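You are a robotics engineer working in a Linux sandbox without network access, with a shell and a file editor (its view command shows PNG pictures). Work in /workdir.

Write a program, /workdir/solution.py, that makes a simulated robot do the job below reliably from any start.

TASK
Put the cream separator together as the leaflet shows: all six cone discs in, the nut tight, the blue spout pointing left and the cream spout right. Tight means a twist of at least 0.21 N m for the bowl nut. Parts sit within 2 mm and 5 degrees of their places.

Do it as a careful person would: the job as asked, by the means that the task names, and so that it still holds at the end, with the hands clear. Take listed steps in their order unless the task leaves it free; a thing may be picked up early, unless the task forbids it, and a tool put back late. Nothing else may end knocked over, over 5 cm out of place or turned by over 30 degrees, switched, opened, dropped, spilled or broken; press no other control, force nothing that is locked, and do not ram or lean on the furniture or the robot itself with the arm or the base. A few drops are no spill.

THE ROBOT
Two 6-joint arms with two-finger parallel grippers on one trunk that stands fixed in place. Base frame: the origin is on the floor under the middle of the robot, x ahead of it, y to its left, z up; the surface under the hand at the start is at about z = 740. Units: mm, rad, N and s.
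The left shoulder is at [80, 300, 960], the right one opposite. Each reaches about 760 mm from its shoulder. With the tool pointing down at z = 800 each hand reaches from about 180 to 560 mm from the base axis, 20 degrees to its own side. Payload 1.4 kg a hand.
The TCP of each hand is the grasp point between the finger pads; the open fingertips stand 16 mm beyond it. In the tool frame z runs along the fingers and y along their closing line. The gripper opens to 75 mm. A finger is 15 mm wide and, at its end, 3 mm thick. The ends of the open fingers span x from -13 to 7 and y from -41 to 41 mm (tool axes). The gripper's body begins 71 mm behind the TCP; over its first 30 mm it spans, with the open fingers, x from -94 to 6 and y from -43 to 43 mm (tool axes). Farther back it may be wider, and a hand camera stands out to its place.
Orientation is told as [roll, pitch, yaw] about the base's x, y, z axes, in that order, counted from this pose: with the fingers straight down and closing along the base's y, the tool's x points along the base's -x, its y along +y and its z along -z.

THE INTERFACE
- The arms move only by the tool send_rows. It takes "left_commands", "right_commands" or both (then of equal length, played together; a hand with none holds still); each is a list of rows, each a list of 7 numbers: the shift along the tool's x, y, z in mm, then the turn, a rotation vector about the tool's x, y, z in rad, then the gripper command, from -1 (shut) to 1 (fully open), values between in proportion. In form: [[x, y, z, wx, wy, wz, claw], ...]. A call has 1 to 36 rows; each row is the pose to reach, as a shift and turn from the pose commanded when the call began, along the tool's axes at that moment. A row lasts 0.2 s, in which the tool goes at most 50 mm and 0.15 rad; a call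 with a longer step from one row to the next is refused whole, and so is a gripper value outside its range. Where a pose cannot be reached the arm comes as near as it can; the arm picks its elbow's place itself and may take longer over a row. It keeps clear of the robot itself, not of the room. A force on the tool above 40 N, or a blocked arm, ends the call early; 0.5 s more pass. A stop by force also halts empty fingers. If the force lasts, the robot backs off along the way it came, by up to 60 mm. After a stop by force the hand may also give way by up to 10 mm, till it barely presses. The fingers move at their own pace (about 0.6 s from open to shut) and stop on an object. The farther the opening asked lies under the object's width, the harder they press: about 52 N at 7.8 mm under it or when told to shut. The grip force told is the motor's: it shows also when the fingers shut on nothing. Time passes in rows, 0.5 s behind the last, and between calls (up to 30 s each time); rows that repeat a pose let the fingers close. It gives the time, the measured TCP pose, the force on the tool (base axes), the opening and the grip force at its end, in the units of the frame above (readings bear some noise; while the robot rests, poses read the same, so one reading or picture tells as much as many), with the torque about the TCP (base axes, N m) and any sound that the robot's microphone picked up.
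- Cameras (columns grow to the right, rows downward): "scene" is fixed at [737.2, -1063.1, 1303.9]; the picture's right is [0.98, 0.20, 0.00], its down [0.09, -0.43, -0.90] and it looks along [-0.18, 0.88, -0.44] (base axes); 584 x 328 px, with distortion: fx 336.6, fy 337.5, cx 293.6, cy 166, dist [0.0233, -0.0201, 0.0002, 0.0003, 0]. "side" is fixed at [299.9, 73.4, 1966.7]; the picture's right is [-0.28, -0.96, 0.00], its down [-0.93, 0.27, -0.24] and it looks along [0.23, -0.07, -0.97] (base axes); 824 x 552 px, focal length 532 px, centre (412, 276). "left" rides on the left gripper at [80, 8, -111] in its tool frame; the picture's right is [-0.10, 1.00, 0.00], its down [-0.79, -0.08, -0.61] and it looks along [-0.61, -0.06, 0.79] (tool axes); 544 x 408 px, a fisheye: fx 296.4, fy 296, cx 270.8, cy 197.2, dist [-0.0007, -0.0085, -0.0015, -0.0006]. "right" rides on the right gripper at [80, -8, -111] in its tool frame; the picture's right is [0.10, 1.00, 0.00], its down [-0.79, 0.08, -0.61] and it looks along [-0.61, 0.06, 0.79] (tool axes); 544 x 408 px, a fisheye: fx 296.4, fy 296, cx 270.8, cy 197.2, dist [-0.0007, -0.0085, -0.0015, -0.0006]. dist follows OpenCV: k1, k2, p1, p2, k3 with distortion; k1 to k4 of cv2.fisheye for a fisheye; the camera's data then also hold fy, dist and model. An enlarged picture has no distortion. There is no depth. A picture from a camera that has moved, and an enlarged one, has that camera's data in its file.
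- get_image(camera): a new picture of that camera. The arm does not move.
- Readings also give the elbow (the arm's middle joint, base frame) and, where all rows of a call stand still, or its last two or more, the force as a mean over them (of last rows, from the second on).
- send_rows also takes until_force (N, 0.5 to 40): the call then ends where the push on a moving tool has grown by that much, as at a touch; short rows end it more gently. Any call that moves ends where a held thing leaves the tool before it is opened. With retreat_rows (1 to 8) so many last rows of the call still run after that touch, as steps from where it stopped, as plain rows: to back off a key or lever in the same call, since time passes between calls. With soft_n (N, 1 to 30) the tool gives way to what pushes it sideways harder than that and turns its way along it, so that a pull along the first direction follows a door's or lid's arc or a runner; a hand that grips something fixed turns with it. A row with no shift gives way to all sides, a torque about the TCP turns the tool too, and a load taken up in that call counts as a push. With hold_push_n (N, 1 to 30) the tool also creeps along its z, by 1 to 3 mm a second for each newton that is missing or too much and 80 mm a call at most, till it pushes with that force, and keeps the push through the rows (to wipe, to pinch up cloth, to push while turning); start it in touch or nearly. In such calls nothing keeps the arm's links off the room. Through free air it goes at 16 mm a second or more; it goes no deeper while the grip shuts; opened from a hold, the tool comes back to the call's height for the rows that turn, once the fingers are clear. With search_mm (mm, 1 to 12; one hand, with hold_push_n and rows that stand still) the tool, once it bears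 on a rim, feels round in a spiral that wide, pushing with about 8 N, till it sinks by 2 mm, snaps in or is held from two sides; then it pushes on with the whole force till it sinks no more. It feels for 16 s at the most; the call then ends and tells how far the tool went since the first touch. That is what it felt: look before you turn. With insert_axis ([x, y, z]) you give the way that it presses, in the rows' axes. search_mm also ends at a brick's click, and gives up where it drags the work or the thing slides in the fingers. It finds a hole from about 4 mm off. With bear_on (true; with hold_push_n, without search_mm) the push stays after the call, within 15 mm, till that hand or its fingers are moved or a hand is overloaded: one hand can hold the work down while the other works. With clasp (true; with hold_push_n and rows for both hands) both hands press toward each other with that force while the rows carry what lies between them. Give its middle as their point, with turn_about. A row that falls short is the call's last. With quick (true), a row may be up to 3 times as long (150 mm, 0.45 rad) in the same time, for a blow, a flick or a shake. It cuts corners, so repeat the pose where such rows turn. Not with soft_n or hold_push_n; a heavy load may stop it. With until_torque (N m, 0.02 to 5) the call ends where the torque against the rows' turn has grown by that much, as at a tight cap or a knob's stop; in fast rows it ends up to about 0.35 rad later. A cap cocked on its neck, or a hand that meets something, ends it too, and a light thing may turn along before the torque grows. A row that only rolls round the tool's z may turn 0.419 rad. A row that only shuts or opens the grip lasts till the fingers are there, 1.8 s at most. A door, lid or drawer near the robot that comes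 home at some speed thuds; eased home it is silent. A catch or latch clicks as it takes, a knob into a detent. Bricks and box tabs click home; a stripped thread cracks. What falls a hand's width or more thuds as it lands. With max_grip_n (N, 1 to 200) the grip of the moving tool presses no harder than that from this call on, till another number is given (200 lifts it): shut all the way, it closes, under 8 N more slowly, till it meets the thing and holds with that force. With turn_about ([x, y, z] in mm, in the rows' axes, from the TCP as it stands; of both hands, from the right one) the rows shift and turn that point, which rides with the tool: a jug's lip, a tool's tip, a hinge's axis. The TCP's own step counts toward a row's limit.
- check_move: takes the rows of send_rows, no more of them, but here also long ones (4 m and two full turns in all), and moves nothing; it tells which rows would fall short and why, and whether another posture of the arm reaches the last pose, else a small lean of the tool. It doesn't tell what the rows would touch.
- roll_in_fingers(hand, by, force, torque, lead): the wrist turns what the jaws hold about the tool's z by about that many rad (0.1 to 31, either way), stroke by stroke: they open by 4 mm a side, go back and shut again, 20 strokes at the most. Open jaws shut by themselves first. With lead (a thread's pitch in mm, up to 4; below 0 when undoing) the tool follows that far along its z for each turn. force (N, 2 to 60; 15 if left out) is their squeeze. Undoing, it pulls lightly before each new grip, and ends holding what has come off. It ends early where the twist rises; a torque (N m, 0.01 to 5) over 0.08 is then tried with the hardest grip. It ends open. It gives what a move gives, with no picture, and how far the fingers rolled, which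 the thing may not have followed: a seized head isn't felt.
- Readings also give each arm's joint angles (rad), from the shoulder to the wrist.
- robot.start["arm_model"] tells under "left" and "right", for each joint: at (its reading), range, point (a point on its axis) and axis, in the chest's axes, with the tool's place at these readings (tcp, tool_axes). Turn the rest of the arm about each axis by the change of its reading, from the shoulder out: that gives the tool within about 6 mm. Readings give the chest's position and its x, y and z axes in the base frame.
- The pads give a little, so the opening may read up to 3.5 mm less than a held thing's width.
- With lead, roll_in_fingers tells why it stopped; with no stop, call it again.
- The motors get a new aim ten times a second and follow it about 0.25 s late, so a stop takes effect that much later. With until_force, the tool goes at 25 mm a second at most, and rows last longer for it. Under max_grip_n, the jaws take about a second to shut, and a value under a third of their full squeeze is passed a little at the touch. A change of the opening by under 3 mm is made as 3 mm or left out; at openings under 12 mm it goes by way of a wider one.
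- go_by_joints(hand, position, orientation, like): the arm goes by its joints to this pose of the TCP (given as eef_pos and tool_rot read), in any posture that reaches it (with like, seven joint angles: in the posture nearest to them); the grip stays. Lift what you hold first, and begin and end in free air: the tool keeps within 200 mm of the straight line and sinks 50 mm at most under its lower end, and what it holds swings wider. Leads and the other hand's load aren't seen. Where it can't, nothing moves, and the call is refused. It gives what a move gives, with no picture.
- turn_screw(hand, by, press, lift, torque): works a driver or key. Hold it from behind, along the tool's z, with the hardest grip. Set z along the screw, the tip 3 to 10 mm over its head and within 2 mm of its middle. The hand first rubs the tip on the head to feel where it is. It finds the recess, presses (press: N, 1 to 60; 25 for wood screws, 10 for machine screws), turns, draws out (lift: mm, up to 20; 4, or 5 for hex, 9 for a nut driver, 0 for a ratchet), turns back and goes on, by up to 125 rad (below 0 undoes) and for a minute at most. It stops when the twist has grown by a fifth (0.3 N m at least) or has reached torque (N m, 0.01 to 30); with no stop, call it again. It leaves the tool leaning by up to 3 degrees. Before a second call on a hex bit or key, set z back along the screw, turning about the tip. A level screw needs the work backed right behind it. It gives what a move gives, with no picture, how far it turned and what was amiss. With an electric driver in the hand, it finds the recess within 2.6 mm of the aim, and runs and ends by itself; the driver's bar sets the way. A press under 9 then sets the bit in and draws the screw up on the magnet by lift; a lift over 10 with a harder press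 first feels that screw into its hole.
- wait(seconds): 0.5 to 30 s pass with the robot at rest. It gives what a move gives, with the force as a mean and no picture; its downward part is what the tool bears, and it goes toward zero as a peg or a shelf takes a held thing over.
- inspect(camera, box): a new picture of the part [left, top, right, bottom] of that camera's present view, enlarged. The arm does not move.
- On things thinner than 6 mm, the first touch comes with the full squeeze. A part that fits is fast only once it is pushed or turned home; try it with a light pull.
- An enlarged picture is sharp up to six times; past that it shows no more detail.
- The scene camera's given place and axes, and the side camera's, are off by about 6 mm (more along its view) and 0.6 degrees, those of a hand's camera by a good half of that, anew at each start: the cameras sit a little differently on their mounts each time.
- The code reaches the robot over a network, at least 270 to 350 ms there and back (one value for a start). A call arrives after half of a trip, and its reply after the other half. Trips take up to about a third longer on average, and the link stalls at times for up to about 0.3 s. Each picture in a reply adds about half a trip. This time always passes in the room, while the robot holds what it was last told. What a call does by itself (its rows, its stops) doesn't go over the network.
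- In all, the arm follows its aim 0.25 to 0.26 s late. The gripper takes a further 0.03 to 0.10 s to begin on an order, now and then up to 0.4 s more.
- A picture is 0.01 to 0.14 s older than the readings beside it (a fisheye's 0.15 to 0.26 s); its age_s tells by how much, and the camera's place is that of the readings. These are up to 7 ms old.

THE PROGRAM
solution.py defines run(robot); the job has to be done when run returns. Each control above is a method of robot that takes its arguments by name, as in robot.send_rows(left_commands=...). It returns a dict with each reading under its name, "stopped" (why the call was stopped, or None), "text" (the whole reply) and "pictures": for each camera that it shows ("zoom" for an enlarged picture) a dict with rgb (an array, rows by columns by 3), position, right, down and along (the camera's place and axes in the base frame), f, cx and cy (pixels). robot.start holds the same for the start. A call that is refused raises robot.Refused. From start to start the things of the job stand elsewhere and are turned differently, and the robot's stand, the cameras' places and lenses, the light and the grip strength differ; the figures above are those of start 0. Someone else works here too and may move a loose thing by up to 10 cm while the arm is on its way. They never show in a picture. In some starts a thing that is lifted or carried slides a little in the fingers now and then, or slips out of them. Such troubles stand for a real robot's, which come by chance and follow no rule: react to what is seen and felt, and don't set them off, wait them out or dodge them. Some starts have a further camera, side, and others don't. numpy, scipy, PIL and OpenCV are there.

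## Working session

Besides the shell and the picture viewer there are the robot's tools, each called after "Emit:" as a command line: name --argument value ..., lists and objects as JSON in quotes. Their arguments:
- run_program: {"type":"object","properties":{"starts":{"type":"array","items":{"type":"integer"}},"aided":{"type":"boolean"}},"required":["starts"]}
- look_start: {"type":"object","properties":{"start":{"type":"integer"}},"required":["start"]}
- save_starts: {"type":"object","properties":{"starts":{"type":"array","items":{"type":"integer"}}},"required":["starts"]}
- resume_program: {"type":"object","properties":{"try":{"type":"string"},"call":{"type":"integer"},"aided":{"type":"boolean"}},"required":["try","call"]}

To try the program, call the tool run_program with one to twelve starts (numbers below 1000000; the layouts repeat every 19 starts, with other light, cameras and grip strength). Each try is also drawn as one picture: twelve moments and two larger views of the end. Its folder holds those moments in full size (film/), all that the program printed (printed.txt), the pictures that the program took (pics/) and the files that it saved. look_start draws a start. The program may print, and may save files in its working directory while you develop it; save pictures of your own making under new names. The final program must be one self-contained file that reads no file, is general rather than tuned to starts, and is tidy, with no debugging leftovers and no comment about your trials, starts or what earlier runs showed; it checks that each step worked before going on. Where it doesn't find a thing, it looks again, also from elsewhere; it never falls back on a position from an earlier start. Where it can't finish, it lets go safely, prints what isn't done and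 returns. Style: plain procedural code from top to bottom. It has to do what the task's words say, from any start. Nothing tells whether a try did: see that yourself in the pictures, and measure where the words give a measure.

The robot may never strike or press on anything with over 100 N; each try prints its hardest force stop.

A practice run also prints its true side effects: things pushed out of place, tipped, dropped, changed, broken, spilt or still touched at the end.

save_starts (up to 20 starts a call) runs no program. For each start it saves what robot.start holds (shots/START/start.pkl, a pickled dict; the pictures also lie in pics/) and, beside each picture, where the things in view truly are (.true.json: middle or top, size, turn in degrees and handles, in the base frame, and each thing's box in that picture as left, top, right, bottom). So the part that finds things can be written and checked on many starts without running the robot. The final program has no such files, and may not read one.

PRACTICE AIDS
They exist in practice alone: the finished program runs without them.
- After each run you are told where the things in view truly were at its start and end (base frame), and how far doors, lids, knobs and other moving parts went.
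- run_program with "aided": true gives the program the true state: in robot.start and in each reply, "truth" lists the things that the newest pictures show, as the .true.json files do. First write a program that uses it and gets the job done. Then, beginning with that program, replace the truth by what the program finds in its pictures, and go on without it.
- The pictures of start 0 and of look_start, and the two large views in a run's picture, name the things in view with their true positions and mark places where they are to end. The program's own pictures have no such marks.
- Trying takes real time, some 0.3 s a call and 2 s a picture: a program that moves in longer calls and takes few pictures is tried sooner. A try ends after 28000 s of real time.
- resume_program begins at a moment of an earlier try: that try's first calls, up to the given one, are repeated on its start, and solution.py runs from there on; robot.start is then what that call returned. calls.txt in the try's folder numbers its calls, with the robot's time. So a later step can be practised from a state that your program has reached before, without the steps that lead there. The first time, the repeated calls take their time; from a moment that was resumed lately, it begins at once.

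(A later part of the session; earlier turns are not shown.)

Emit:
run_program --starts '[0,21,6,26,32,33,34,35,36,37]' --aided true

```text
start 0: the program ran to its end; ended at 1425 s after 532 calls; force stops 0; side effects: none; picture: runs/029_start0/film.png
truly, at the start (base frame, mm): sealing ring middle [395.0, 323.0, 762.0], turned -91.0 degrees; cone disc middle [394.0, 235.0, 769.0], turned -91.0 degrees; cone disc middle [393.0, 147.0, 769.0], turned -91.0 degrees; cone disc middle [392.0, 59.0, 769.0], turned -91.0 degrees; cone disc middle [485.0, 322.0, 769.0], turned -91.0 degrees; cone disc middle [484.0, 234.0, 769.0], turned -91.0 degrees; cone disc middle [483.0, 146.0, 769.0], turned -91.0 degrees; necked disc middle [482.0, 58.0, 778.0], turned -91.0 degrees; bowl hood middle [479.0, -68.0, 773.0], turned -83.0 degrees; milk spout middle [646.0, 53.0, 770.0], turned 117.0 degrees; cream spout middle [436.0, -312.0, 761.0], turned -96.0 degrees; float chamber middle [648.0, -283.0, 768.0], turned 103.0 degrees; float middle [526.0, -559.0, 752.0], turned -35.0 degrees; milk can middle [707.0, -496.0, 783.0], turned -154.0 degrees; bowl nut middle [395.0, -79.0, 746.0], turned -22.0 degrees; peg board middle [439.0, 191.0, 760.0], turned -91.0 degrees
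truly, at the end (base frame, mm): sealing ring middle [595.0, -99.0, 850.0], turned -167.0 degrees; cone disc middle [595.0, -100.0, 867.0], turned -134.0 degrees; cone disc middle [595.0, -100.0, 871.0], turned -132.0 degrees; cone disc middle [595.0, -100.0, 863.0], turned -144.0 degrees; cone disc middle [595.0, -100.0, 878.0], turned -120.0 degrees; cone disc middle [595.0, -100.0, 875.0], turned -136.0 degrees; necked disc middle [595.0, -100.0, 895.0], turned -112.0 degrees; bowl hood middle [594.0, -100.0, 885.0], turned -84.0 degrees; milk spout middle [597.0, -62.0, 870.0], turned 89.0 degrees; cream spout middle [596.0, -136.0, 897.0], turned -91.0 degrees; float chamber middle [596.0, -98.0, 940.0], turned 112.0 degrees; float middle [594.0, -100.0, 950.0], turned 20.0 degrees; milk can middle [596.0, -98.0, 1003.0], turned -100.0 degrees; bowl nut middle [595.0, -100.0, 925.0], turned 44.0 degrees; peg board middle [439.0, 191.0, 760.0], turned -91.0 degrees
truly, parts that move: separator crank turns from 0 (shut) to 360 (open) degrees: -0 at the start, -0 to -0 on the way, -0 at the end
The separator is put together.
calls 532 clock 1424.6 wall 00:54 01:11

start 21: the program ran to its end; ended at 1759 s after 675 calls; force stops 0; side effects: none; picture: runs/029_start21/film.png
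truly, at the start (base frame, mm): sealing ring middle [446.0, 349.0, 762.0], turned -93.0 degrees; cone disc middle [443.0, 261.0, 769.0], turned -93.0 degrees; cone disc middle [439.0, 173.0, 769.0], turned -93.0 degrees; cone disc middle [435.0, 85.0, 769.0], turned -93.0 degrees; cone disc middle [536.0, 345.0, 769.0], turned -93.0 degrees; cone disc middle [532.0, 257.0, 769.0], turned -93.0 degrees; cone disc middle [529.0, 169.0, 769.0], turned -93.0 degrees; necked disc middle [525.0, 81.0, 778.0], turned -93.0 degrees; bowl hood middle [751.0, -243.0, 773.0], turned 122.0 degrees; milk spout middle [670.0, 162.0, 770.0], turned -93.0 degrees; cream spout middle [448.0, -285.0, 761.0], turned -79.0 degrees; float chamber middle [621.0, -296.0, 768.0], turned -87.0 degrees; float middle [488.0, -573.0, 752.0], turned 53.0 degrees; milk can middle [680.0, -534.0, 783.0], turned 73.0 degrees; bowl nut middle [471.0, -50.0, 746.0], turned 95.0 degrees; peg board middle [486.0, 215.0, 760.0], turned -93.0 degrees
truly, at the end (base frame, mm): sealing ring middle [596.0, -100.0, 850.0], turned -171.0 degrees; cone disc middle [595.0, -101.0, 871.0], turned -127.0 degrees; cone disc middle [595.0, -100.0, 867.0], turned -135.0 degrees; cone disc middle [595.0, -100.0, 863.0], turned -112.0 degrees; cone disc middle [595.0, -100.0, 882.0], turned -141.0 degrees; cone disc middle [595.0, -100.0, 878.0], turned -142.0 degrees; cone disc middle [595.0, -100.0, 875.0], turned -122.0 degrees; bowl hood middle [594.0, -100.0, 885.0], turned 147.0 degrees; milk spout middle [596.0, -62.0, 870.0], turned 90.0 degrees; cream spout middle [595.0, -136.0, 897.0], turned -90.0 degrees; float chamber middle [595.0, -100.0, 940.0], turned -66.0 degrees; float middle [594.0, -101.0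, 950.0], turned 91.0 degrees; milk can middle [595.0, -100.0, 1003.0], turned 104.0 degrees; bowl nut middle [595.0, -100.0, 925.0], turned 172.0 degrees; peg board middle [485.0, 215.0, 760.0], turned -93.0 degrees
truly, parts that move: separator crank turns from 0 (shut) to 360 (open) degrees: -0 at the start, -0 to -0 on the way, -0 at the end
The can has left the fingers.
The separator is put together.
calls 675 clock 1758.8 wall 00:55 01:16

start 6: the program ran to its end; ended at 1609 s after 610 calls; force stops 0; side effects: none; picture: runs/029_start6/film.png
truly, at the start (base frame, mm): sealing ring middle [458.0, 345.0, 762.0], turned -97.0 degrees; cone disc middle [447.0, 257.0, 769.0], turned -97.0 degrees; cone disc middle [437.0, 170.0, 769.0], turned -97.0 degrees; cone disc middle [427.0, 83.0, 769.0], turned -97.0 degrees; cone disc middle [547.0, 334.0, 769.0], turned -97.0 degrees; cone disc middle [537.0, 247.0, 769.0], turned -97.0 degrees; cone disc middle [526.0, 159.0, 769.0], turned -97.0 degrees; necked disc middle [516.0, 72.0, 778.0], turned -97.0 degrees; bowl hood middle [477.0, -69.0, 773.0], turned 94.0 degrees; milk spout middle [689.0, 189.0, 770.0], turned 93.0 degrees; cream spout middle [442.0, -340.0, 761.0], turned -99.0 degrees; float chamber middle [695.0, -235.0, 768.0], turned 6.0 degrees; float middle [486.0, -566.0, 752.0], turned 114.0 degrees; milk can middle [656.0, -449.0, 783.0], turned -93.0 degrees; bowl nut middle [365.0, -55.0, 746.0], turned 119.0 degrees; peg board middle [487.0, 208.0, 760.0], turned -97.0 degrees
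truly, at the end (base frame, mm): sealing ring middle [595.0, -100.0, 850.0], turned -176.0 degrees; cone disc middle [595.0, -100.0, 871.0], turned -129.0 degrees; cone disc middle [595.0, -100.0, 867.0], turned -130.0 degrees; cone disc middle [595.0, -101.0, 863.0], turned -121.0 degrees; cone disc middle [595.0, -100.0, 882.0], turned -143.0 degrees; cone disc middle [594.0, -100.0, 879.0], turned -138.0 degrees; cone disc middle [595.0, -100.0, 875.0], turned -137.0 degrees; necked disc middle [595.0, -100.0, 895.0], turned -116.0 degrees; bowl hood middle [594.0, -100.0, 885.0], turned 85.0 degrees; milk spout middle [600.0, -63.0, 870.0], turned 84.0 degrees; cream spout middle [591.0, -137.0, 897.0], turned -98.0 degrees; float chamber middle [596.0, -100.0, 940.0], turned 11.0 degrees; float middle [593.0, -101.0, 950.0], turned 161.0 degrees; milk can middle [597.0, -100.0, 1003.0], turned -63.0 degrees; bowl nut middle [595.0, -100.0, 925.0], turned -173.0 degrees; peg board middle [487.0, 209.0, 760.0], turned -97.0 degrees
truly, parts that move: separator crank turns from 0 (shut) to 360 (open) degrees: -0 at the start, -0 to -0 on the way, -0 at the end
The separator is put together.
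calls 610 clock 1609.0 wall 00:54 01:14

start 26: the program ran to its end; ended at 1719 s after 633 calls; force stops 0; side effects: none; picture: runs/029_start26/film.png
truly, at the start (base frame, mm): sealing ring middle [450.0, 340.0, 762.0], turned -92.0 degrees; cone disc middle [448.0, 252.0, 769.0], turned -92.0 degrees; cone disc middle [445.0, 164.0, 769.0], turned -92.0 degrees; cone disc middle [442.0, 76.0, 769.0], turned -92.0 degrees; cone disc middle [540.0, 337.0, 769.0], turned -92.0 degrees; cone disc middle [538.0, 249.0, 769.0], turned -92.0 degrees; cone disc middle [535.0, 161.0, 769.0], turned -92.0 degrees; necked disc middle [532.0, 73.0, 778.0], turned -92.0 degrees; bowl hood middle [491.0, -71.0, 773.0], turned 93.0 degrees; milk spout middle [719.0, 139.0, 770.0], turned -21.0 degrees; cream spout middle [490.0, -244.0, 761.0], turned -77.0 degrees; float chamber middle [713.0, -163.0, 768.0], turned 143.0 degrees; float middle [457.0, -412.0, 752.0], turned -147.0 degrees; milk can middle [730.0, -448.0, 783.0], turned 102.0 degrees; bowl nut middle [421.0, -34.0, 746.0], turned -98.0 degrees; peg board middle [491.0, 206.0, 760.0], turned -92.0 degrees
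truly, at the end (base frame, mm): sealing ring middle [644.0, -50.0, 850.0], turned -164.0 degrees; cone disc middle [645.0, -50.0, 871.0], turned -124.0 degrees; cone disc middle [644.0, -50.0, 867.0], turned -124.0 degrees; cone disc middle [645.0, -50.0, 882.0], turned -126.0 degrees; cone disc middle [645.0, -50.0, 875.0], turned -104.0 degrees; cone disc middle [645.0, -50.0, 879.0], turned -104.0 degrees; necked disc middle [644.0, -50.0, 895.0], turned -93.0 degrees; bowl hood middle [644.0, -50.0, 885.0], turned 82.0 degrees; milk spout middle [650.0, -13.0, 870.0], turned 82.0 degrees; cream spout middle [636.0, -86.0, 897.0], turned -102.0 degrees; float chamber middle [644.0, -49.0, 940.0], turned 121.0 degrees; float middle [643.0, -48.0, 950.0], turned -122.0 degrees; milk can middle [730.0, -448.0, 783.0], turned 102.0 degrees; bowl nut middle [645.0, -50.0, 925.0], turned -36.0 degrees; peg board middle [491.0, 206.0, 760.0], turned -92.0 degrees
truly, parts that move: separator crank turns from 0 (shut) to 360 (open) degrees: -0 at the start, -0 to -0 on the way, -0 at the end
Not done: float, can
calls 633 clock 1718.6 wall 00:54 01:16

start 32: the program ran to its end; ended at 1596 s after 592 calls; force stops 0; side effects: none; picture: runs/029_start32/film.png
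truly, at the start (base frame, mm): sealing ring middle [448.0, 458.0, 762.0], turned -87.0 degrees; cone disc middle [453.0, 370.0, 769.0], turned -87.0 degrees; cone disc middle [458.0, 282.0, 769.0], turned -87.0 degrees; cone disc middle [463.0, 194.0, 769.0], turned -87.0 degrees; cone disc middle [538.0, 463.0, 769.0], turned -87.0 degrees; cone disc middle [543.0, 375.0, 769.0], turned -87.0 degrees; cone disc middle [548.0, 287.0, 769.0], turned -87.0 degrees; necked disc middle [553.0, 199.0, 778.0], turned -87.0 degrees; bowl hood middle [524.0, 94.0, 773.0], turned 72.0 degrees; milk spout middle [691.0, 263.0, 770.0], turned 89.0 degrees; cream spout middle [485.0, -105.0, 761.0], turned -175.0 degrees; float chamber middle [679.0, -119.0, 768.0], turned -9.0 degrees; float middle [517.0, -268.0, 752.0], turned 162.0 degrees; milk can middle [751.0, -413.0, 783.0], turned 18.0 degrees; bowl nut middle [574.0, -1.0, 746.0], turned -18.0 degrees; peg board middle [500.0, 328.0, 760.0], turned -87.0 degrees
truly, at the end (base frame, mm): sealing ring middle [645.0, 50.0, 850.0], turned -158.0 degrees; cone disc middle [644.0, 50.0, 863.0], turned -170.0 degrees; cone disc middle [644.0, 50.0, 867.0], turned -103.0 degrees; cone disc middle [644.0, 50.0, 871.0], turned -100.0 degrees; cone disc middle [644.0, 50.0, 875.0], turned -103.0 degrees; cone disc middle [644.0, 50.0, 878.0], turned -109.0 degrees; cone disc middle [644.0, 50.0, 882.0], turned -104.0 degrees; necked disc middle [645.0, 50.0, 895.0], turned -98.0 degrees; bowl hood middle [645.0, 50.0, 885.0], turned 73.0 degrees; milk spout middle [646.0, 86.0, 870.0], turned 90.0 degrees; cream spout middle [648.0, 12.0, 897.0], turned -87.0 degrees; float chamber middle [647.0, 49.0, 940.0], turned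 2.0 degrees; float middle [646.0, 51.0, 950.0], turned -146.0 degrees; milk can middle [647.0, 49.0, 1003.0], turned 74.0 degrees; peg board middle [500.0, 328.0, 760.0], turned -87.0 degrees
truly, parts that move: separator crank turns from 0 (shut) to 360 (open) degrees: -0 at the start, -0 to -0 on the way, -0 at the end
The separator is put together.
calls 592 clock 1596.3 wall 00:55 01:14

start 33: the program ran to its end; ended at 503 s after 181 calls; force stops 0; side effects: none; picture: runs/029_start33/film.png
truly, at the start (base frame, mm): sealing ring middle [399.0, 332.0, 762.0], turned -88.0 degrees; cone disc middle [403.0, 244.0, 769.0], turned -88.0 degrees; cone disc middle [406.0, 156.0, 769.0], turned -88.0 degrees; cone disc middle [409.0, 68.0, 769.0], turned -88.0 degrees; cone disc middle [489.0, 335.0, 769.0], turned -88.0 degrees; cone disc middle [493.0, 247.0, 769.0], turned -88.0 degrees; cone disc middle [496.0, 159.0, 769.0], turned -88.0 degrees; necked disc middle [499.0, 71.0, 778.0], turned -88.0 degrees; bowl hood middle [490.0, -63.0, 773.0], turned -156.0 degrees; milk spout middle [640.0, 56.0, 770.0], turned -89.0 degrees; cream spout middle [461.0, -297.0, 761.0], turned -95.0 degrees; float chamber middle [653.0, -261.0, 768.0], turned 20.0 degrees; float middle [366.0, -479.0, 752.0], turned -73.0 degrees; milk can middle [586.0, -554.0, 783.0], turned 12.0 degrees; bowl nut middle [483.0, -146.0, 746.0], turned -9.0 degrees; peg board middle [449.0, 202.0, 760.0], turned -88.0 degrees
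truly, at the end (base frame, mm): sealing ring middle [594.0, -95.0, 853.0], turned -93.0 degrees; cone disc middle [595.0, -100.0, 864.0], turned -112.0 degrees; cone disc middle [407.0, 161.0, 769.0], turned -88.0 degrees; cone disc middle [411.0, 73.0, 769.0], turned -88.0 degrees; cone disc middle [489.0, 342.0, 769.0], turned -87.0 degrees; cone disc middle [493.0, 252.0, 769.0], turned -88.0 degrees; cone disc middle [497.0, 164.0, 769.0], turned -88.0 degrees; necked disc middle [500.0, 77.0, 778.0], turned -88.0 degrees; bowl hood middle [490.0, -63.0, 773.0], turned -156.0 degrees; milk spout middle [640.0, 56.0, 770.0], turned -89.0 degrees; cream spout middle [461.0, -297.0, 761.0], turned -95.0 degrees; float chamber middle [653.0, -261.0, 768.0], turned 20.0 degrees; float middle [366.0, -479.0, 752.0], turned -73.0 degrees; milk can middle [586.0, -554.0, 783.0], turned 12.0 degrees; bowl nut middle [483.0, -146.0, 746.0], turned -9.0 degrees; peg board middle [450.0, 207.0, 760.0], turned -88.0 degrees
truly, parts that move: separator crank turns from 0 (shut) to 360 (open) degrees: -0 at the start, -0 to -0 on the way, -0 at the end
The disc has left the fingers.
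The disc has left the fingers.
Not done: disc 1, disc 2, disc 3, disc 4, disc 5, disc 6, necked disc, hood, nut, milk spout, cream spout, chamber, float, can
calls 181 clock 502.9 wall 00:55 01:02

start 34: the program ran to its end; ended at 1765 s after 674 calls; force stops 0; side effects: none; picture: runs/029_start34/film.png
truly, at the start (base frame, mm): sealing ring middle [471.0, 361.0, 762.0], turned -93.0 degrees; cone disc middle [466.0, 273.0, 769.0], turned -93.0 degrees; cone disc middle [462.0, 186.0, 769.0], turned -93.0 degrees; cone disc middle [458.0, 98.0, 769.0], turned -93.0 degrees; cone disc middle [561.0, 357.0, 769.0], turned -93.0 degrees; cone disc middle [556.0, 269.0, 769.0], turned -93.0 degrees; cone disc middle [552.0, 181.0, 769.0], turned -93.0 degrees; necked disc middle [548.0, 93.0, 778.0], turned -93.0 degrees; bowl hood middle [467.0, -4.0, 773.0], turned -101.0 degrees; milk spout middle [704.0, 206.0, 770.0], turned -108.0 degrees; cream spout middle [500.0, -237.0, 761.0], turned -90.0 degrees; float chamber middle [706.0, -194.0, 768.0], turned 79.0 degrees; float middle [478.0, -410.0, 752.0], turned -14.0 degrees; milk can middle [744.0, -400.0, 783.0], turned 98.0 degrees; bowl nut middle [529.0, -99.0, 746.0], turned -150.0 degrees; peg board middle [509.0, 227.0, 760.0], turned -93.0 degrees
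truly, at the end (base frame, mm): sealing ring middle [646.0, -50.0, 850.0], turned -155.0 degrees; cone disc middle [645.0, -50.0, 871.0], turned -124.0 degrees; cone disc middle [645.0, -50.0, 867.0], turned -127.0 degrees; cone disc middle [644.0, -50.0, 863.0], turned -93.0 degrees; cone disc middle [645.0, -50.0, 883.0], turned -105.0 degrees; cone disc middle [645.0, -50.0, 879.0], turned -131.0 degrees; cone disc middle [645.0, -50.0, 875.0], turned -109.0 degrees; necked disc middle [645.0, -50.0, 896.0], turned -93.0 degrees; bowl hood middle [645.0, -49.0, 885.0], turned -121.0 degrees; milk spout middle [646.0, -12.0, 870.0], turned 88.0 degrees; cream spout middle [643.0, -86.0, 897.0], turned -93.0 degrees; float chamber middle [644.0, -49.0, 940.0], turned 66.0 degrees; float middle [640.0, -49.0, 950.0], turned 16.0 degrees; milk can middle [744.0, -400.0, 783.0], turned 98.0 degrees; peg board middle [509.0, 227.0, 760.0], turned -93.0 degrees
truly, parts that move: separator crank turns from 0 (shut) to 360 (open) degrees: -0 at the start, -0 to -0 on the way, -0 at the end
Not done: float, can
calls 674 clock 1764.4 wall 00:54 01:17

start 35: the program ran to its end; ended at 1491 s after 555 calls; force stops 0; side effects: none; picture: runs/029_start35/film.png
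truly, at the start (base frame, mm): sealing ring middle [460.0, 315.0, 762.0], turned -90.0 degrees; cone disc middle [460.0, 227.0, 769.0], turned -90.0 degrees; cone disc middle [459.0, 139.0, 769.0], turned -90.0 degrees; cone disc middle [458.0, 51.0, 769.0], turned -90.0 degrees; cone disc middle [550.0, 315.0, 769.0], turned -90.0 degrees; cone disc middle [550.0, 227.0, 769.0], turned -90.0 degrees; cone disc middle [549.0, 139.0, 769.0], turned -90.0 degrees; necked disc middle [548.0, 51.0, 778.0], turned -90.0 degrees; bowl hood middle [504.0, -50.0, 773.0], turned -74.0 degrees; milk spout middle [703.0, 119.0, 770.0], turned -74.0 degrees; cream spout middle [499.0, -261.0, 761.0], turned -88.0 degrees; float chamber middle [687.0, -230.0, 768.0], turned 79.0 degrees; float middle [523.0, -422.0, 752.0], turned 68.0 degrees; milk can middle [713.0, -546.0, 783.0], turned 29.0 degrees; bowl nut middle [418.0, -70.0, 746.0], turned -66.0 degrees; peg board middle [504.0, 183.0, 760.0], turned -90.0 degrees
truly, at the end (base frame, mm): sealing ring middle [646.0, -100.0, 850.0], turned -180.0 degrees; cone disc middle [645.0, -100.0, 863.0], turned -122.0 degrees; cone disc middle [645.0, -100.0, 867.0], turned -129.0 degrees; cone disc middle [644.0, -100.0, 871.0], turned -111.0 degrees; cone disc middle [645.0, -100.0, 883.0], turned -132.0 degrees; cone disc middle [645.0, -100.0, 875.0], turned -117.0 degrees; cone disc middle [645.0, -100.0, 879.0], turned -87.0 degrees; necked disc middle [645.0, -100.0, 896.0], turned -99.0 degrees; milk spout middle [655.0, -64.0, 870.0], turned 76.0 degrees; cream spout middle [635.0, -135.0, 897.0], turned -108.0 degrees; float chamber middle [646.0, -100.0, 940.0], turned 51.0 degrees; float middle [646.0, -101.0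, 950.0], turned 110.0 degrees; milk can middle [647.0, -100.0, 1003.0], turned 74.0 degrees; bowl nut middle [645.0, -100.0, 925.0], turned 20.0 degrees; peg board middle [504.0, 183.0, 760.0], turned -90.0 degrees
truly, parts that move: separator crank turns from 0 (shut) to 360 (open) degrees: -0 at the start, -0 to -0 on the way, -0 at the end
The separator is put together.
calls 555 clock 1490.5 wall 00:55 01:12

start 36: the program ran to its end; ended at 1076 s after 381 calls; force stops 0; side effects: none; picture: runs/029_start36/film.png
truly, at the start (base frame, mm): sealing ring middle [429.0, 230.0, 762.0], turned -91.0 degrees; cone disc middle [427.0, 142.0, 769.0], turned -91.0 degrees; cone disc middle [425.0, 54.0, 769.0], turned -91.0 degrees; cone disc middle [423.0, -34.0, 769.0], turned -91.0 degrees; cone disc middle [519.0, 228.0, 769.0], turned -91.0 degrees; cone disc middle [517.0, 140.0, 769.0], turned -91.0 degrees; cone disc middle [515.0, 52.0, 769.0], turned -91.0 degrees; necked disc middle [513.0, -36.0, 778.0], turned -91.0 degrees; bowl hood middle [461.0, -180.0, 773.0], turned 29.0 degrees; milk spout middle [656.0, 102.0, 770.0], turned 98.0 degrees; cream spout middle [484.0, -338.0, 761.0], turned -159.0 degrees; float chamber middle [728.0, -409.0, 768.0], turned 84.0 degrees; float middle [411.0, -522.0, 752.0], turned -177.0 degrees; milk can middle [583.0, -658.0, 783.0], turned 157.0 degrees; bowl nut middle [367.0, -161.0, 746.0], turned -71.0 degrees; peg board middle [471.0, 97.0, 760.0], turned -91.0 degrees
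truly, at the end (base frame, mm): sealing ring middle [594.0, -200.0, 850.0], turned -138.0 degrees; cone disc middle [594.0, -200.0, 871.0], turned -140.0 degrees; cone disc middle [594.0, -200.0, 867.0], turned -140.0 degrees; cone disc middle [594.0, -200.0, 863.0], turned -118.0 degrees; cone disc middle [594.0, -200.0, 882.0], turned -140.0 degrees; cone disc middle [594.0, -200.0, 875.0], turned -140.0 degrees; cone disc middle [594.0, -200.0, 879.0], turned -167.0 degrees; necked disc middle [595.0, -200.0, 895.0], turned -109.0 degrees; bowl hood middle [594.0, -200.0, 885.0], turned 12.0 degrees; milk spout middle [676.0, 5.0, 770.0], turned 99.0 degrees; cream spout middle [484.0, -338.0, 761.0], turned -159.0 degrees; float chamber middle [728.0, -409.0, 768.0], turned 84.0 degrees; float middle [411.0, -522.0, 752.0], turned -177.0 degrees; milk can middle [583.0, -658.0, 783.0], turned 157.0 degrees; bowl nut middle [595.0, -200.0, 925.0], turned 108.0 degrees
truly, parts that move: separator crank turns from 0 (shut) to 360 (open) degrees: -0 at the start, -0 to -0 on the way, -0 at the end
Not done: nut, milk spout, cream spout, chamber, float, can
calls 381 clock 1076.0 wall 00:55 01:08

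start 37: the program ran to its end; ended at 1554 s after 568 calls; force stops 0; side effects: none; picture: runs/029_start37/film.png
truly, at the start (base frame, mm): sealing ring middle [416.0, 337.0, 762.0], turned -84.0 degrees; cone disc middle [425.0, 250.0, 769.0], turned -84.0 degrees; cone disc middle [434.0, 162.0, 769.0], turned -84.0 degrees; cone disc middle [442.0, 75.0, 769.0], turned -84.0 degrees; cone disc middle [506.0, 346.0, 769.0], turned -84.0 degrees; cone disc middle [514.0, 259.0, 769.0], turned -84.0 degrees; cone disc middle [523.0, 171.0, 769.0], turned -84.0 degrees; necked disc middle [532.0, 84.0, 778.0], turned -84.0 degrees; bowl hood middle [487.0, -72.0, 773.0], turned -28.0 degrees; milk spout middle [660.0, 46.0, 770.0], turned -87.0 degrees; cream spout middle [425.0, -314.0, 761.0], turned -92.0 degrees; float chamber middle [739.0, -239.0, 768.0], turned -20.0 degrees; float middle [430.0, -468.0, 752.0], turned 76.0 degrees; milk can middle [721.0, -487.0, 783.0], turned -80.0 degrees; bowl nut middle [480.0, -169.0, 746.0], turned 69.0 degrees; peg board middle [474.0, 211.0, 760.0], turned -84.0 degrees
truly, at the end (base frame, mm): sealing ring middle [595.0, -99.0, 850.0], turned 177.0 degrees; cone disc middle [595.0, -100.0, 863.0], turned -120.0 degrees; cone disc middle [595.0, -100.0, 867.0], turned -120.0 degrees; cone disc middle [594.0, -100.0, 871.0], turned -102.0 degrees; cone disc middle [595.0, -100.0, 875.0], turned -95.0 degrees; cone disc middle [594.0, -100.0, 878.0], turned -122.0 degrees; cone disc middle [595.0, -100.0, 882.0], turned -80.0 degrees; necked disc middle [595.0, -100.0, 895.0], turned -103.0 degrees; bowl hood middle [594.0, -100.0, 885.0], turned -30.0 degrees; milk spout middle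 [598.0, -63.0, 870.0], turned 87.0 degrees; cream spout middle [424.0, -316.0, 761.0], turned -92.0 degrees; float chamber middle [739.0, -239.0, 768.0], turned -20.0 degrees; float middle [430.0, -468.0, 752.0], turned 76.0 degrees; milk can middle [721.0, -487.0, 783.0], turned -80.0 degrees; bowl nut middle [595.0, -100.0, 925.0], turned -155.0 degrees; peg board middle [474.0, 211.0, 760.0], turned -84.0 degrees
truly, parts that move: separator crank turns from 0 (shut) to 360 (open) degrees: -0 at the start, -0 to -0 on the way, -0 at the end
The milk spout has left the fingers.
Not done: milk spout, cream spout, chamber, float, can
calls 568 clock 1553.7 wall 00:55 01:12
```

```bash
cd /workdir && for s in 0 6 35 32; do echo "== $s"; awk '/CHECKPOINT milk/{f=1} f' runs/029_start$s/trace.txt | grep -E "SITS|TRUTH|wiggled|lowered|STOPPED|SOUND|route|PLAN" | sed -E 's/ +/ /g; s/ (l|r) tcp.*open/ open/; s/hood [^|]*\| //; s/necked disc [^|]*\| //; s/nut [^|]*(\||axis)/\1/' | cut -c1-230; done
```

```text
== 0
[367] PLAN milk spout right tilt 50 head 46 cost 1.7 spot None slack 27
[378] route r [(574, 29, 1008), (572, -48, 1008), (572, -48, 984)] gap 2 (ends 11 33) reach 5.3
[387] lowered True to 97 is 99.9 off [0.3 0.4] lean 0.1 open 4.2 F [-2.4 -1. -0.7] M [6. 6. 2.]
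[392] SITS milk spout False [ 1.9 1.3 100.1] lean 0.1 yaw 89.2
[392] TRUTH milk spout [596.4 -99. ] z840 t0 y89.0 | axis [ 594.8 -102.7 840.4]
[392] PLAN milk spout left tilt 55 head -21 cost 1.6 spot None slack 34
[415] wiggled True open 4.7 F [-0.8 0.7 -0.4] M [ -2. -10. -3.]
[416] lowered True to 97 is 100.3 off [0.2 0.6] lean 0.1 open 4.7 F [-2.4 2.5 -0.3] M [ 2. -5. -3.]
[421] SITS milk spout True [ 0.9 -1.3 100. ] lean 0.1 yaw 88.5
[421] TRUTH milk spout [ 596.4 -101. ] z840 t0 y89.0 | axis [ 594.8 -102.7 840.5]
[421] PLAN cream spout right tilt 45 head 13 cost 0.5 spot None slack 300
[442] lowered True to 133 is 136.4 off [0.5 0. ] lean 0.4 open 4.2 F [-2.8 -2. -0.9] M [4. 4. 2.]
[447] SITS cream spout True [ 0.8 -0.6 136.1] lean 0.1 yaw -90.5
[447] TRUTH milk spout [596.4 -99. ] z840 t0 y89.0 | cream spout [596.6 -99. ] z876 t0 y-91.0 | axis [ 594.6 -102.7 876.5]
[447] PLAN chamber right tilt 50 head -0 cost 0.4 spot None slack 106
[470] lowered True to 169 is 171.9 off [ 0.8 -0. ] lean 0.5 open 4.4 F [0.7 0. 1. ] M [-2. 13. 1.]
[474] SITS chamber True [ 0.4 1.3 172. ] lean 0.1 yaw 10.9
[474] TRUTH milk spout [596.4 -99. ] z840 t0 y89.0 | cream spout [596.6 -99. ] z876 t0 y-91.0 | chamber [596. -98.] z912 t0 | axis [ 594.4 -102.6 912.5]
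[474] PLAN float right tilt 42 head -30 cost 1.5 spot None slack 133
[497] lowered True to 198 is 198.6 off [0.5 0.3] lean 0.4 open 10.9 F [3.8 1.7 1.2] M [ 3. -4. -1.]
[502] SITS float True [ -1.7 0.5 197.8] lean 0.8 yaw 48.4
[502] TRUTH milk spout [596.4 -99. ] z840 t0 y89.0 | cream spout [595.6 -99. ] z876 t0 y-91.0 | chamber [595. -99.] z912 t0 | float [ 593. -101.] z938 t0 | axis [ 594.2 -102.6 938.4]
[502] PLAN can right tilt 60 head -36 cost 0.4 spot None slack 71
[527] lowered True to 219 is 220.5 off [0.6 0.9] lean 0.3 open 5.2 F [1. 0.1 0.7] M [-14. 5. 5.]
[531] SITS can True [ -1.5 0.6 221.8] lean 0.0 yaw 50.7
[531] TRUTH milk spout [596.4 -99. ] z840 t0 y89.0 | cream spout [596.6 -99. ] z876 t0 y-91.0 | chamber [596. -98.] z912 t0 | float [ 594. -100.] z938 t0 | can [596. -98.] z960 t0 | axis [ 594. -102.6 962.4]
== 6
[346] PLAN milk spout left tilt 55 head -31 cost 3.7 spot None slack 15
[367] wiggled True open 3.3 F [ 0.9 -1.4 0.4] M [ 1. -5. 0.]
[368] lowered True to 97 is 100.5 off [ 1.3 -0.3] lean 0.2 open 3.3 F [ 0.7 -0.4 0. ] M [ 2. -6. -3.]
[373] SITS milk spout False [ 1.3 -1.6 100.1] lean 0.1 yaw 89.4
[373] TRUTH milk spout [ 596.4 -101. ] z840 t0 y89.0 | axis [ 594.5 -100.3 840.3]
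[373] PLAN milk spout right tilt 45 head 19 cost 1.5 spot None slack 86
[394] lowered True to 97 is 100.5 off [ 0.4 -0.3] lean 0.4 open 4.3 F [-1.7 -0.3 -0.3] M [-12. 2. 4.]
[399] SITS milk spout False [ 0.8 1.8 100.1] lean 0.1 yaw 89.8
[399] TRUTH milk spout [595.4 -99. ] z840 t0 y89.0 | axis [ 594.5 -100.3 840.3]
[399] PLAN milk spout right tilt 45 head 20 cost 1.5 spot None slack 81
[416] lowered True to 97 is 100.2 off [1.3 0.9] lean 0.3 open 4.0 F [-0.6 -0.6 0.4] M [0. 7. 2.]
[421] SITS milk spout False [ 1.9 1.3 100.1] lean 0.1 yaw 89.5
[421] TRUTH milk spout [595.7 -99. ] z840 t0 y88.0 | axis [ 594.5 -100.3 840.3]
[421] PLAN milk spout left tilt 55 head -21 cost 1.6 spot None slack 31
[443] wiggled True open 4.6 F [-1.8 1.9 -1.2] M [-7. -8. -1.]
[444] lowered True to 97 is 100.9 off [0.5 0.1] lean 0.0 open 4.6 F [ 3.1 -1.2 -0.7] M [ 3. -1. -1.]
[449] SITS milk spout True [ 1.6 -0.5 100.1] lean 0.1 yaw 88.1
[449] TRUTH milk spout [ 596.7 -100. ] z840 t0 y88.0 | axis [ 594.5 -100.2 840.3]
[449] PLAN cream spout right tilt 45 head 11 cost 0.5 spot None slack 296
[471] lowered True to 133 is 136.3 off [1.3 0.5] lean 0.4 open 4.0 F [-0.4 0. 0.7] M [ 5. 3. -1.]
[476] SITS cream spout True [ 1. -0.2 136. ] lean 0.0 yaw -90.4
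[476] TRUTH milk spout [595.7 -99. ] z840 t0 y88.0 | cream spout [595.6 -99. ] z876 t0 y-91.0 | axis [ 594.3 -100.2 876.3]
[476] PLAN chamber right tilt 50 head 10 cost 0.5 spot None slack 51
[496] wiggled True open 4.3 F [1.3 0.4 0.6] M [-5. 0. 0.]
[498] wiggled True open 4.3 F [-2.1 -1. -0.4] M [ 5. -9. 6.]
[499] lowered True to 169 is 174.9 off [1.2 0.3] lean 0.7 open 4.3 F [0.3 0.9 2.1] M [-2. 6. 9.]
[503] SITS chamber False [ 1. 1.3 174.8] lean 1.7 yaw 10.5
[503] TRUTH milk spout [595.7 -99. ] z840 t0 y88.0 | cream spout [595.9 -99.1] z876 t0 y-93.0 | chamber [596. -99.] z913 t2 | axis [ 594.1 -100.2 912.3]
[503] PLAN chamber right tilt 55 head 20 cost 0.4 spot None slack 93
[522] wiggled True open 5.0 F [ 0. 0.1 -0.2] M [-5. -8. -3.]
[524] wiggled True open 5.0 F [-3.4 -2. 0.4] M [-1. -5. -4.]
[526] wiggled True open 5.0 F [0.4 0.4 1.5] M [-8. -9. -3.]
[527] lowered True to 169 is 174.5 off [ 0.9 -1.1] lean 0.5 open 5.0 F [1.1 1.2 0.7] M [-13. 7. -5.]
[531] SITS chamber True [ 0.9 0.3 172.1] lean 0.1 yaw 10.1
[531] TRUTH milk spout [595.8 -99.9] z840 t0 y85.0 | cream spout [595.9 -99.2] z876 t0 y-96.0 | chamber [596. -99.] z912 t0 | axis [ 594.1 -100.2 912.3]
[531] PLAN float right tilt 42 head -30 cost 1.5 spot None slack 166
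[555] lowered True to 198 is 198.4 off [0.5 0.5] lean 0.1 open 10.6 F [3.1 0.5 0.7] M [2. 3. 3.]
[560] SITS float True [ -1.8 0. 197.8] lean 0.7 yaw 58.2
[560] TRUTH milk spout [595.8 -99.9] z840 t0 y85.0 | cream spout [594.9 -99.2] z876 t0 y-96.0 | chamber [595. -99.] z912 t0 | float [ 592. -100.] z938 t0 | axis [ 594. -100.2 938.3]
[560] PLAN can right tilt 60 head -4 cost 0.4 spot None slack 128
[578] lowered True to 219 is 221.8 off [ 0. -0.4] lean 0.1 open 5.0 F [ 1.7 0.4 -0.2] M [14. 12. -2.]
[582] SITS can False [ -1.9 0.3 221.8] lean 0.1 yaw 30.6
[582] TRUTH milk spout [595.8 -99.9] z840 t0 y85.0 | cream spout [595.9 -99.2] z876 t0 y-96.0 | chamber [596. -99.] z912 t0 | float [ 593. -100.] z938 t0 | can [596. -99.] z960 t0 | axis [ 593.8 -100.2 962.3]
[582] PLAN can right tilt 69 head 28 cost 0.4 spot None slack 121
[603] wiggled True open 5.9 F [-0.4 0.3 -2.3] M [15. -1. 3.]
[604] lowered True to 219 is 219.3 off [-1.9 0.5] lean 0.2 open 5.9 F [0.7 1.2 0. ] M [ 8. 23. -5.]
[608] SITS can True [ -1.4 0.6 221.8] lean 0.0 yaw 30.1
[608] TRUTH milk spout [596.1 -99.8] z840 t0 y84.0 | cream spout [ 596.1 -100.4] z876 t0 y-98.0 | chamber [ 596. -100.] z912 t0 | float [ 593. -101.] z938 t0 | can [ 597. -100.] z960 t0 | axis [ 593.8 -100.2 962.3]
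== 35
[364] PLAN milk spout left tilt 45 head 36 cost 7.3 spot <[460. -80. 740.] y160> slack 25
[380] PLAN milk spout right tilt 45 head 50 cost 1.7 spot None slack 169
[404] lowered True to 97 is 102.4 off [ 0.6 -0. ] lean 0.3 open 4.2 F [-2.7 -0.9 0. ] M [-12. 6. 1.]
[409] SITS milk spout True [ 0.6 1.2 100. ] lean 0.1 yaw 89.7
[409] TRUTH milk spout [645.4 -99. ] z840 t0 y89.0 | axis [ 645.5 -100. 841.1]
[409] PLAN cream spout right tilt 50 head 32 cost 0.7 spot None slack 255
[428] lowered True to 133 is 136.3 off [0.8 1. ] lean 0.3 open 4.0 F [-3.7 -1.8 -1.7] M [ 9. -1. 2.]
[433] SITS cream spout True [ 0.6 1.5 136.1] lean 0.0 yaw -90.2
[433] TRUTH milk spout [645.4 -99. ] z840 t0 y89.0 | cream spout [645. -98.] z876 t0 y-90.0 | axis [ 645.2 -100. 877.1]
[433] PLAN chamber right tilt 59 head 40 cost 0.9 spot None slack 30
[444] route r [(671, -261, 1031), (649, -133, 1031), (649, -133, 999)] gap -2 (ends 24 12) reach 1.3
[455] lowered True to 169 is 171.9 off [0.9 1.8] lean 0.5 open 5.3 F [ 0.9 -0.3 0.7] M [ 0. 11. 9.]
[459] SITS chamber True [ -0.4 0.6 172. ] lean 0.1 yaw -29.1
[459] TRUTH milk spout [644.4 -99.7] z840 t0 y75.0 | cream spout [ 645. -100.] z876 t0 y-109.0 | chamber [ 644. -100.] z912 t0 | axis [ 644.9 -100. 913.1]
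[459] PLAN float right tilt 47 head -20 cost 2.8 spot None slack 200
[478] lowered True to 198 is 198.9 off [ 1.3 -0.3] lean 0.4 open 10.6 F [2.7 0.6 0.9] M [1. 1. 0.]
[483] SITS float True [ -0.9 1.2 197.8] lean 0.8 yaw 39.3
[483] TRUTH milk spout [644.4 -99.7] z840 t0 y75.0 | cream spout [ 645. -100.] z876 t0 y-109.0 | chamber [ 644. -100.] z912 t0 | float [ 643. -100.] z938 t0 | axis [ 644.7 -100. 939.1]
[483] PLAN can right tilt 65 head -37 cost 0.5 spot None slack 54
[505] wiggled True open 5.9 F [2.6 1.6 0.5] M [-4. 2. 1.]
[506] lowered True to 219 is 220.8 off [-0.1 0.4] lean 0.2 open 5.9 F [3.1 1. 0.4] M [-18. 9. 11.]
[510] SITS can False [ -2. 0.5 221.7] lean 0.0 yaw 39.2
[510] TRUTH milk spout [645.4 -99.7] z840 t0 y75.0 | cream spout [ 646. -100.] z876 t0 y-109.0 | chamber [ 646. -100.] z912 t0 | float [ 646. -101.] z938 t0 | can [ 647. -100.] z960 t0 | axis [ 644.5 -100. 963.1]
[510] PLAN can right tilt 69 head 2 cost 0.4 spot None slack 85
[529] wiggled True open 5.9 F [ 0.3 -0.1 -0.3] M [-9. -1. 1.]
[530] lowered True to 219 is 221.1 off [-1.5 1.2] lean 0.1 open 5.9 F [ 1.9 -0.3 1.4] M [-10. 19. 13.]
[534] SITS can False [ -2. 0.3 221.8] lean 0.1 yaw 39.0
[534] TRUTH milk spout [646. -99.9] z840 t0 y76.0 | cream spout [646.4 -99.8] z876 t0 y-108.0 | chamber [ 646. -100.] z912 t0 | float [ 646. -101.] z938 t0 | can [ 647. -100.] z960 t0 | axis [ 644.5 -100. 963.1]
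[534] PLAN can right tilt 69 head 2 cost 0.4 spot None slack 86
[550] lowered True to 219 is 220.9 off [0.7 0.4] lean 0.2 open 4.9 F [ 1.5 0.2 -0.2] M [-11. 6. 3.]
[554] SITS can True [ -1.3 0.7 221.8] lean 0.0 yaw 40.6
[554] TRUTH milk spout [646. -99.9] z840 t0 y76.0 | cream spout [646.4 -99.8] z876 t0 y-108.0 | chamber [ 646. -100.] z912 t0 | float [ 646. -101.] z938 t0 | can [ 647. -100.] z960 t0 | axis [ 644.5 -100. 963.1]
== 32
[404] PLAN milk spout left tilt 50 head 18 cost 1.7 spot None slack 73
[421] lowered True to 97 is 100.4 off [1. 0.1] lean 0.5 open 4.6 F [-3.6 1.4 -1. ] M [ 2. -6. -2.]
[426] SITS milk spout True [ 1.6 -0.7 100.1] lean 0.0 yaw 88.1
[426] TRUTH milk spout [645.7 49. ] z840 t0 y88.0 | axis [646.5 47.6 840.7]
[426] PLAN cream spout left tilt 55 head -65 cost 1.4 spot None slack 50
[450] wiggled True open 4.6 F [-2.1 1.1 -1.4] M [ 4. -9. 6.]
[451] lowered True to 133 is 136.0 off [0.5 0. ] lean 0.2 open 4.6 F [ 1.5 -0.8 1. ] M [11. 7. -4.]
[456] SITS cream spout False [ 0.9 -0.6 135.9] lean 0.1 yaw -96.4
[456] TRUTH milk spout [646.1 50.1] z840 t0 y87.0 | cream spout [645.9 50.8] z876 t0 y-96.0 | axis [646.2 47.6 876.7]
[456] PLAN cream spout left tilt 55 head -16 cost 0.6 spot None slack 60
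[476] wiggled True open 3.4 F [-1.9 0.4 -0.4] M [ 5. -2. 1.]
[477] lowered True to 133 is 136.9 off [ 2.4 -0.2] lean 0.6 open 3.4 F [ 1.4 -0.3 1.2] M [11. 10. -3.]
[482] SITS cream spout True [ 1.4 -0.7 136. ] lean 0.0 yaw -88.8
[482] TRUTH milk spout [646.4 50. ] z840 t0 y89.0 | cream spout [646.7 50. ] z876 t0 y-88.0 | axis [646.2 47.6 876.7]
[482] PLAN chamber right tilt 59 head 10 cost 1.3 spot None slack 84
[494] route r [(598, -174, 948), (576, -26, 999), (655, 16, 999)] gap 2 (ends 31 13) reach 3.2
[504] wiggled True open 5.3 F [-5.4 -2.8 -0.8] M [ 7. -11. 3.]
[505] lowered True to 169 is 173.0 off [-0.2 -0.2] lean 0.2 open 5.3 F [2.7 1.4 0.2] M [-10. 13. 0.]
[509] SITS chamber True [ 1.2 -0.8 172.1] lean 0.1 yaw 9.7
[509] TRUTH milk spout [647. 49.] z840 t0 y90.0 | cream spout [646.4 48.9] z876 t0 y-86.0 | chamber [646. 49.] z912 t0 | axis [645.8 47.6 912.8]
[509] PLAN float right tilt 42 head 0 cost 9.7 spot <[480. -40. 740.] y30> slack 211
[524] PLAN float left tilt 42 head -40 cost 6.3 spot None slack 128
[542] lowered True to 198 is 200.6 off [ 2.1 -0.6] lean 5.1 open 10.6 F [-5. 2.4 -1.5] M [ 2. -4. -4.]
[547] SITS float True [ 0.2 0.8 197.8] lean 0.7 yaw 42.8
[547] TRUTH milk spout [647. 49.] z840 t0 y90.0 | cream spout [646.4 48.9] z876 t0 y-86.0 | chamber [646. 49.] z912 t0 | float [645. 51.] z938 t0 | axis [645.7 47.8 938.8]
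[547] PLAN can right tilt 65 head 7 cost 0.8 spot None slack 58
[565] wiggled True open 3.4 F [4.8 2.4 2. ] M [-1. 7. 4.]
[566] lowered True to 219 is 220.3 off [-1.3 -0.8] lean 0.2 open 3.4 F [ 1.9 0.4 -1. ] M [ 5. 14. -5.]
[570] SITS can False [ -1. -2. 221.7] lean 0.1 yaw 50.1
[570] TRUTH milk spout [646. 49.] z840 t0 y90.0 | cream spout [645.1 48.9] z876 t0 y-87.0 | chamber [646. 49.] z912 t0 | float [645. 52.] z938 t0 | can [646. 49.] z960 t0 | axis [645.4 47.8 962.8]
[570] PLAN can left tilt 69 head -13 cost 0.4 spot None slack 72
[587] lowered True to 219 is 221.0 off [ 1.8 -0.1] lean 0.4 open 4.6 F [ 3.9 -0.4 0.5] M [15. 2. -6.]
[591] SITS can True [ -0.6 0.7 221.6] lean 0.0 yaw 59.7
[591] TRUTH milk spout [646. 49.] z840 t0 y90.0 | cream spout [646.1 48.9] z876 t0 y-87.0 | chamber [647. 49.] z912 t0 | float [646. 51.] z938 t0 | can [647. 49.] z960 t0 | axis [645.4 47.8 962.8]
```

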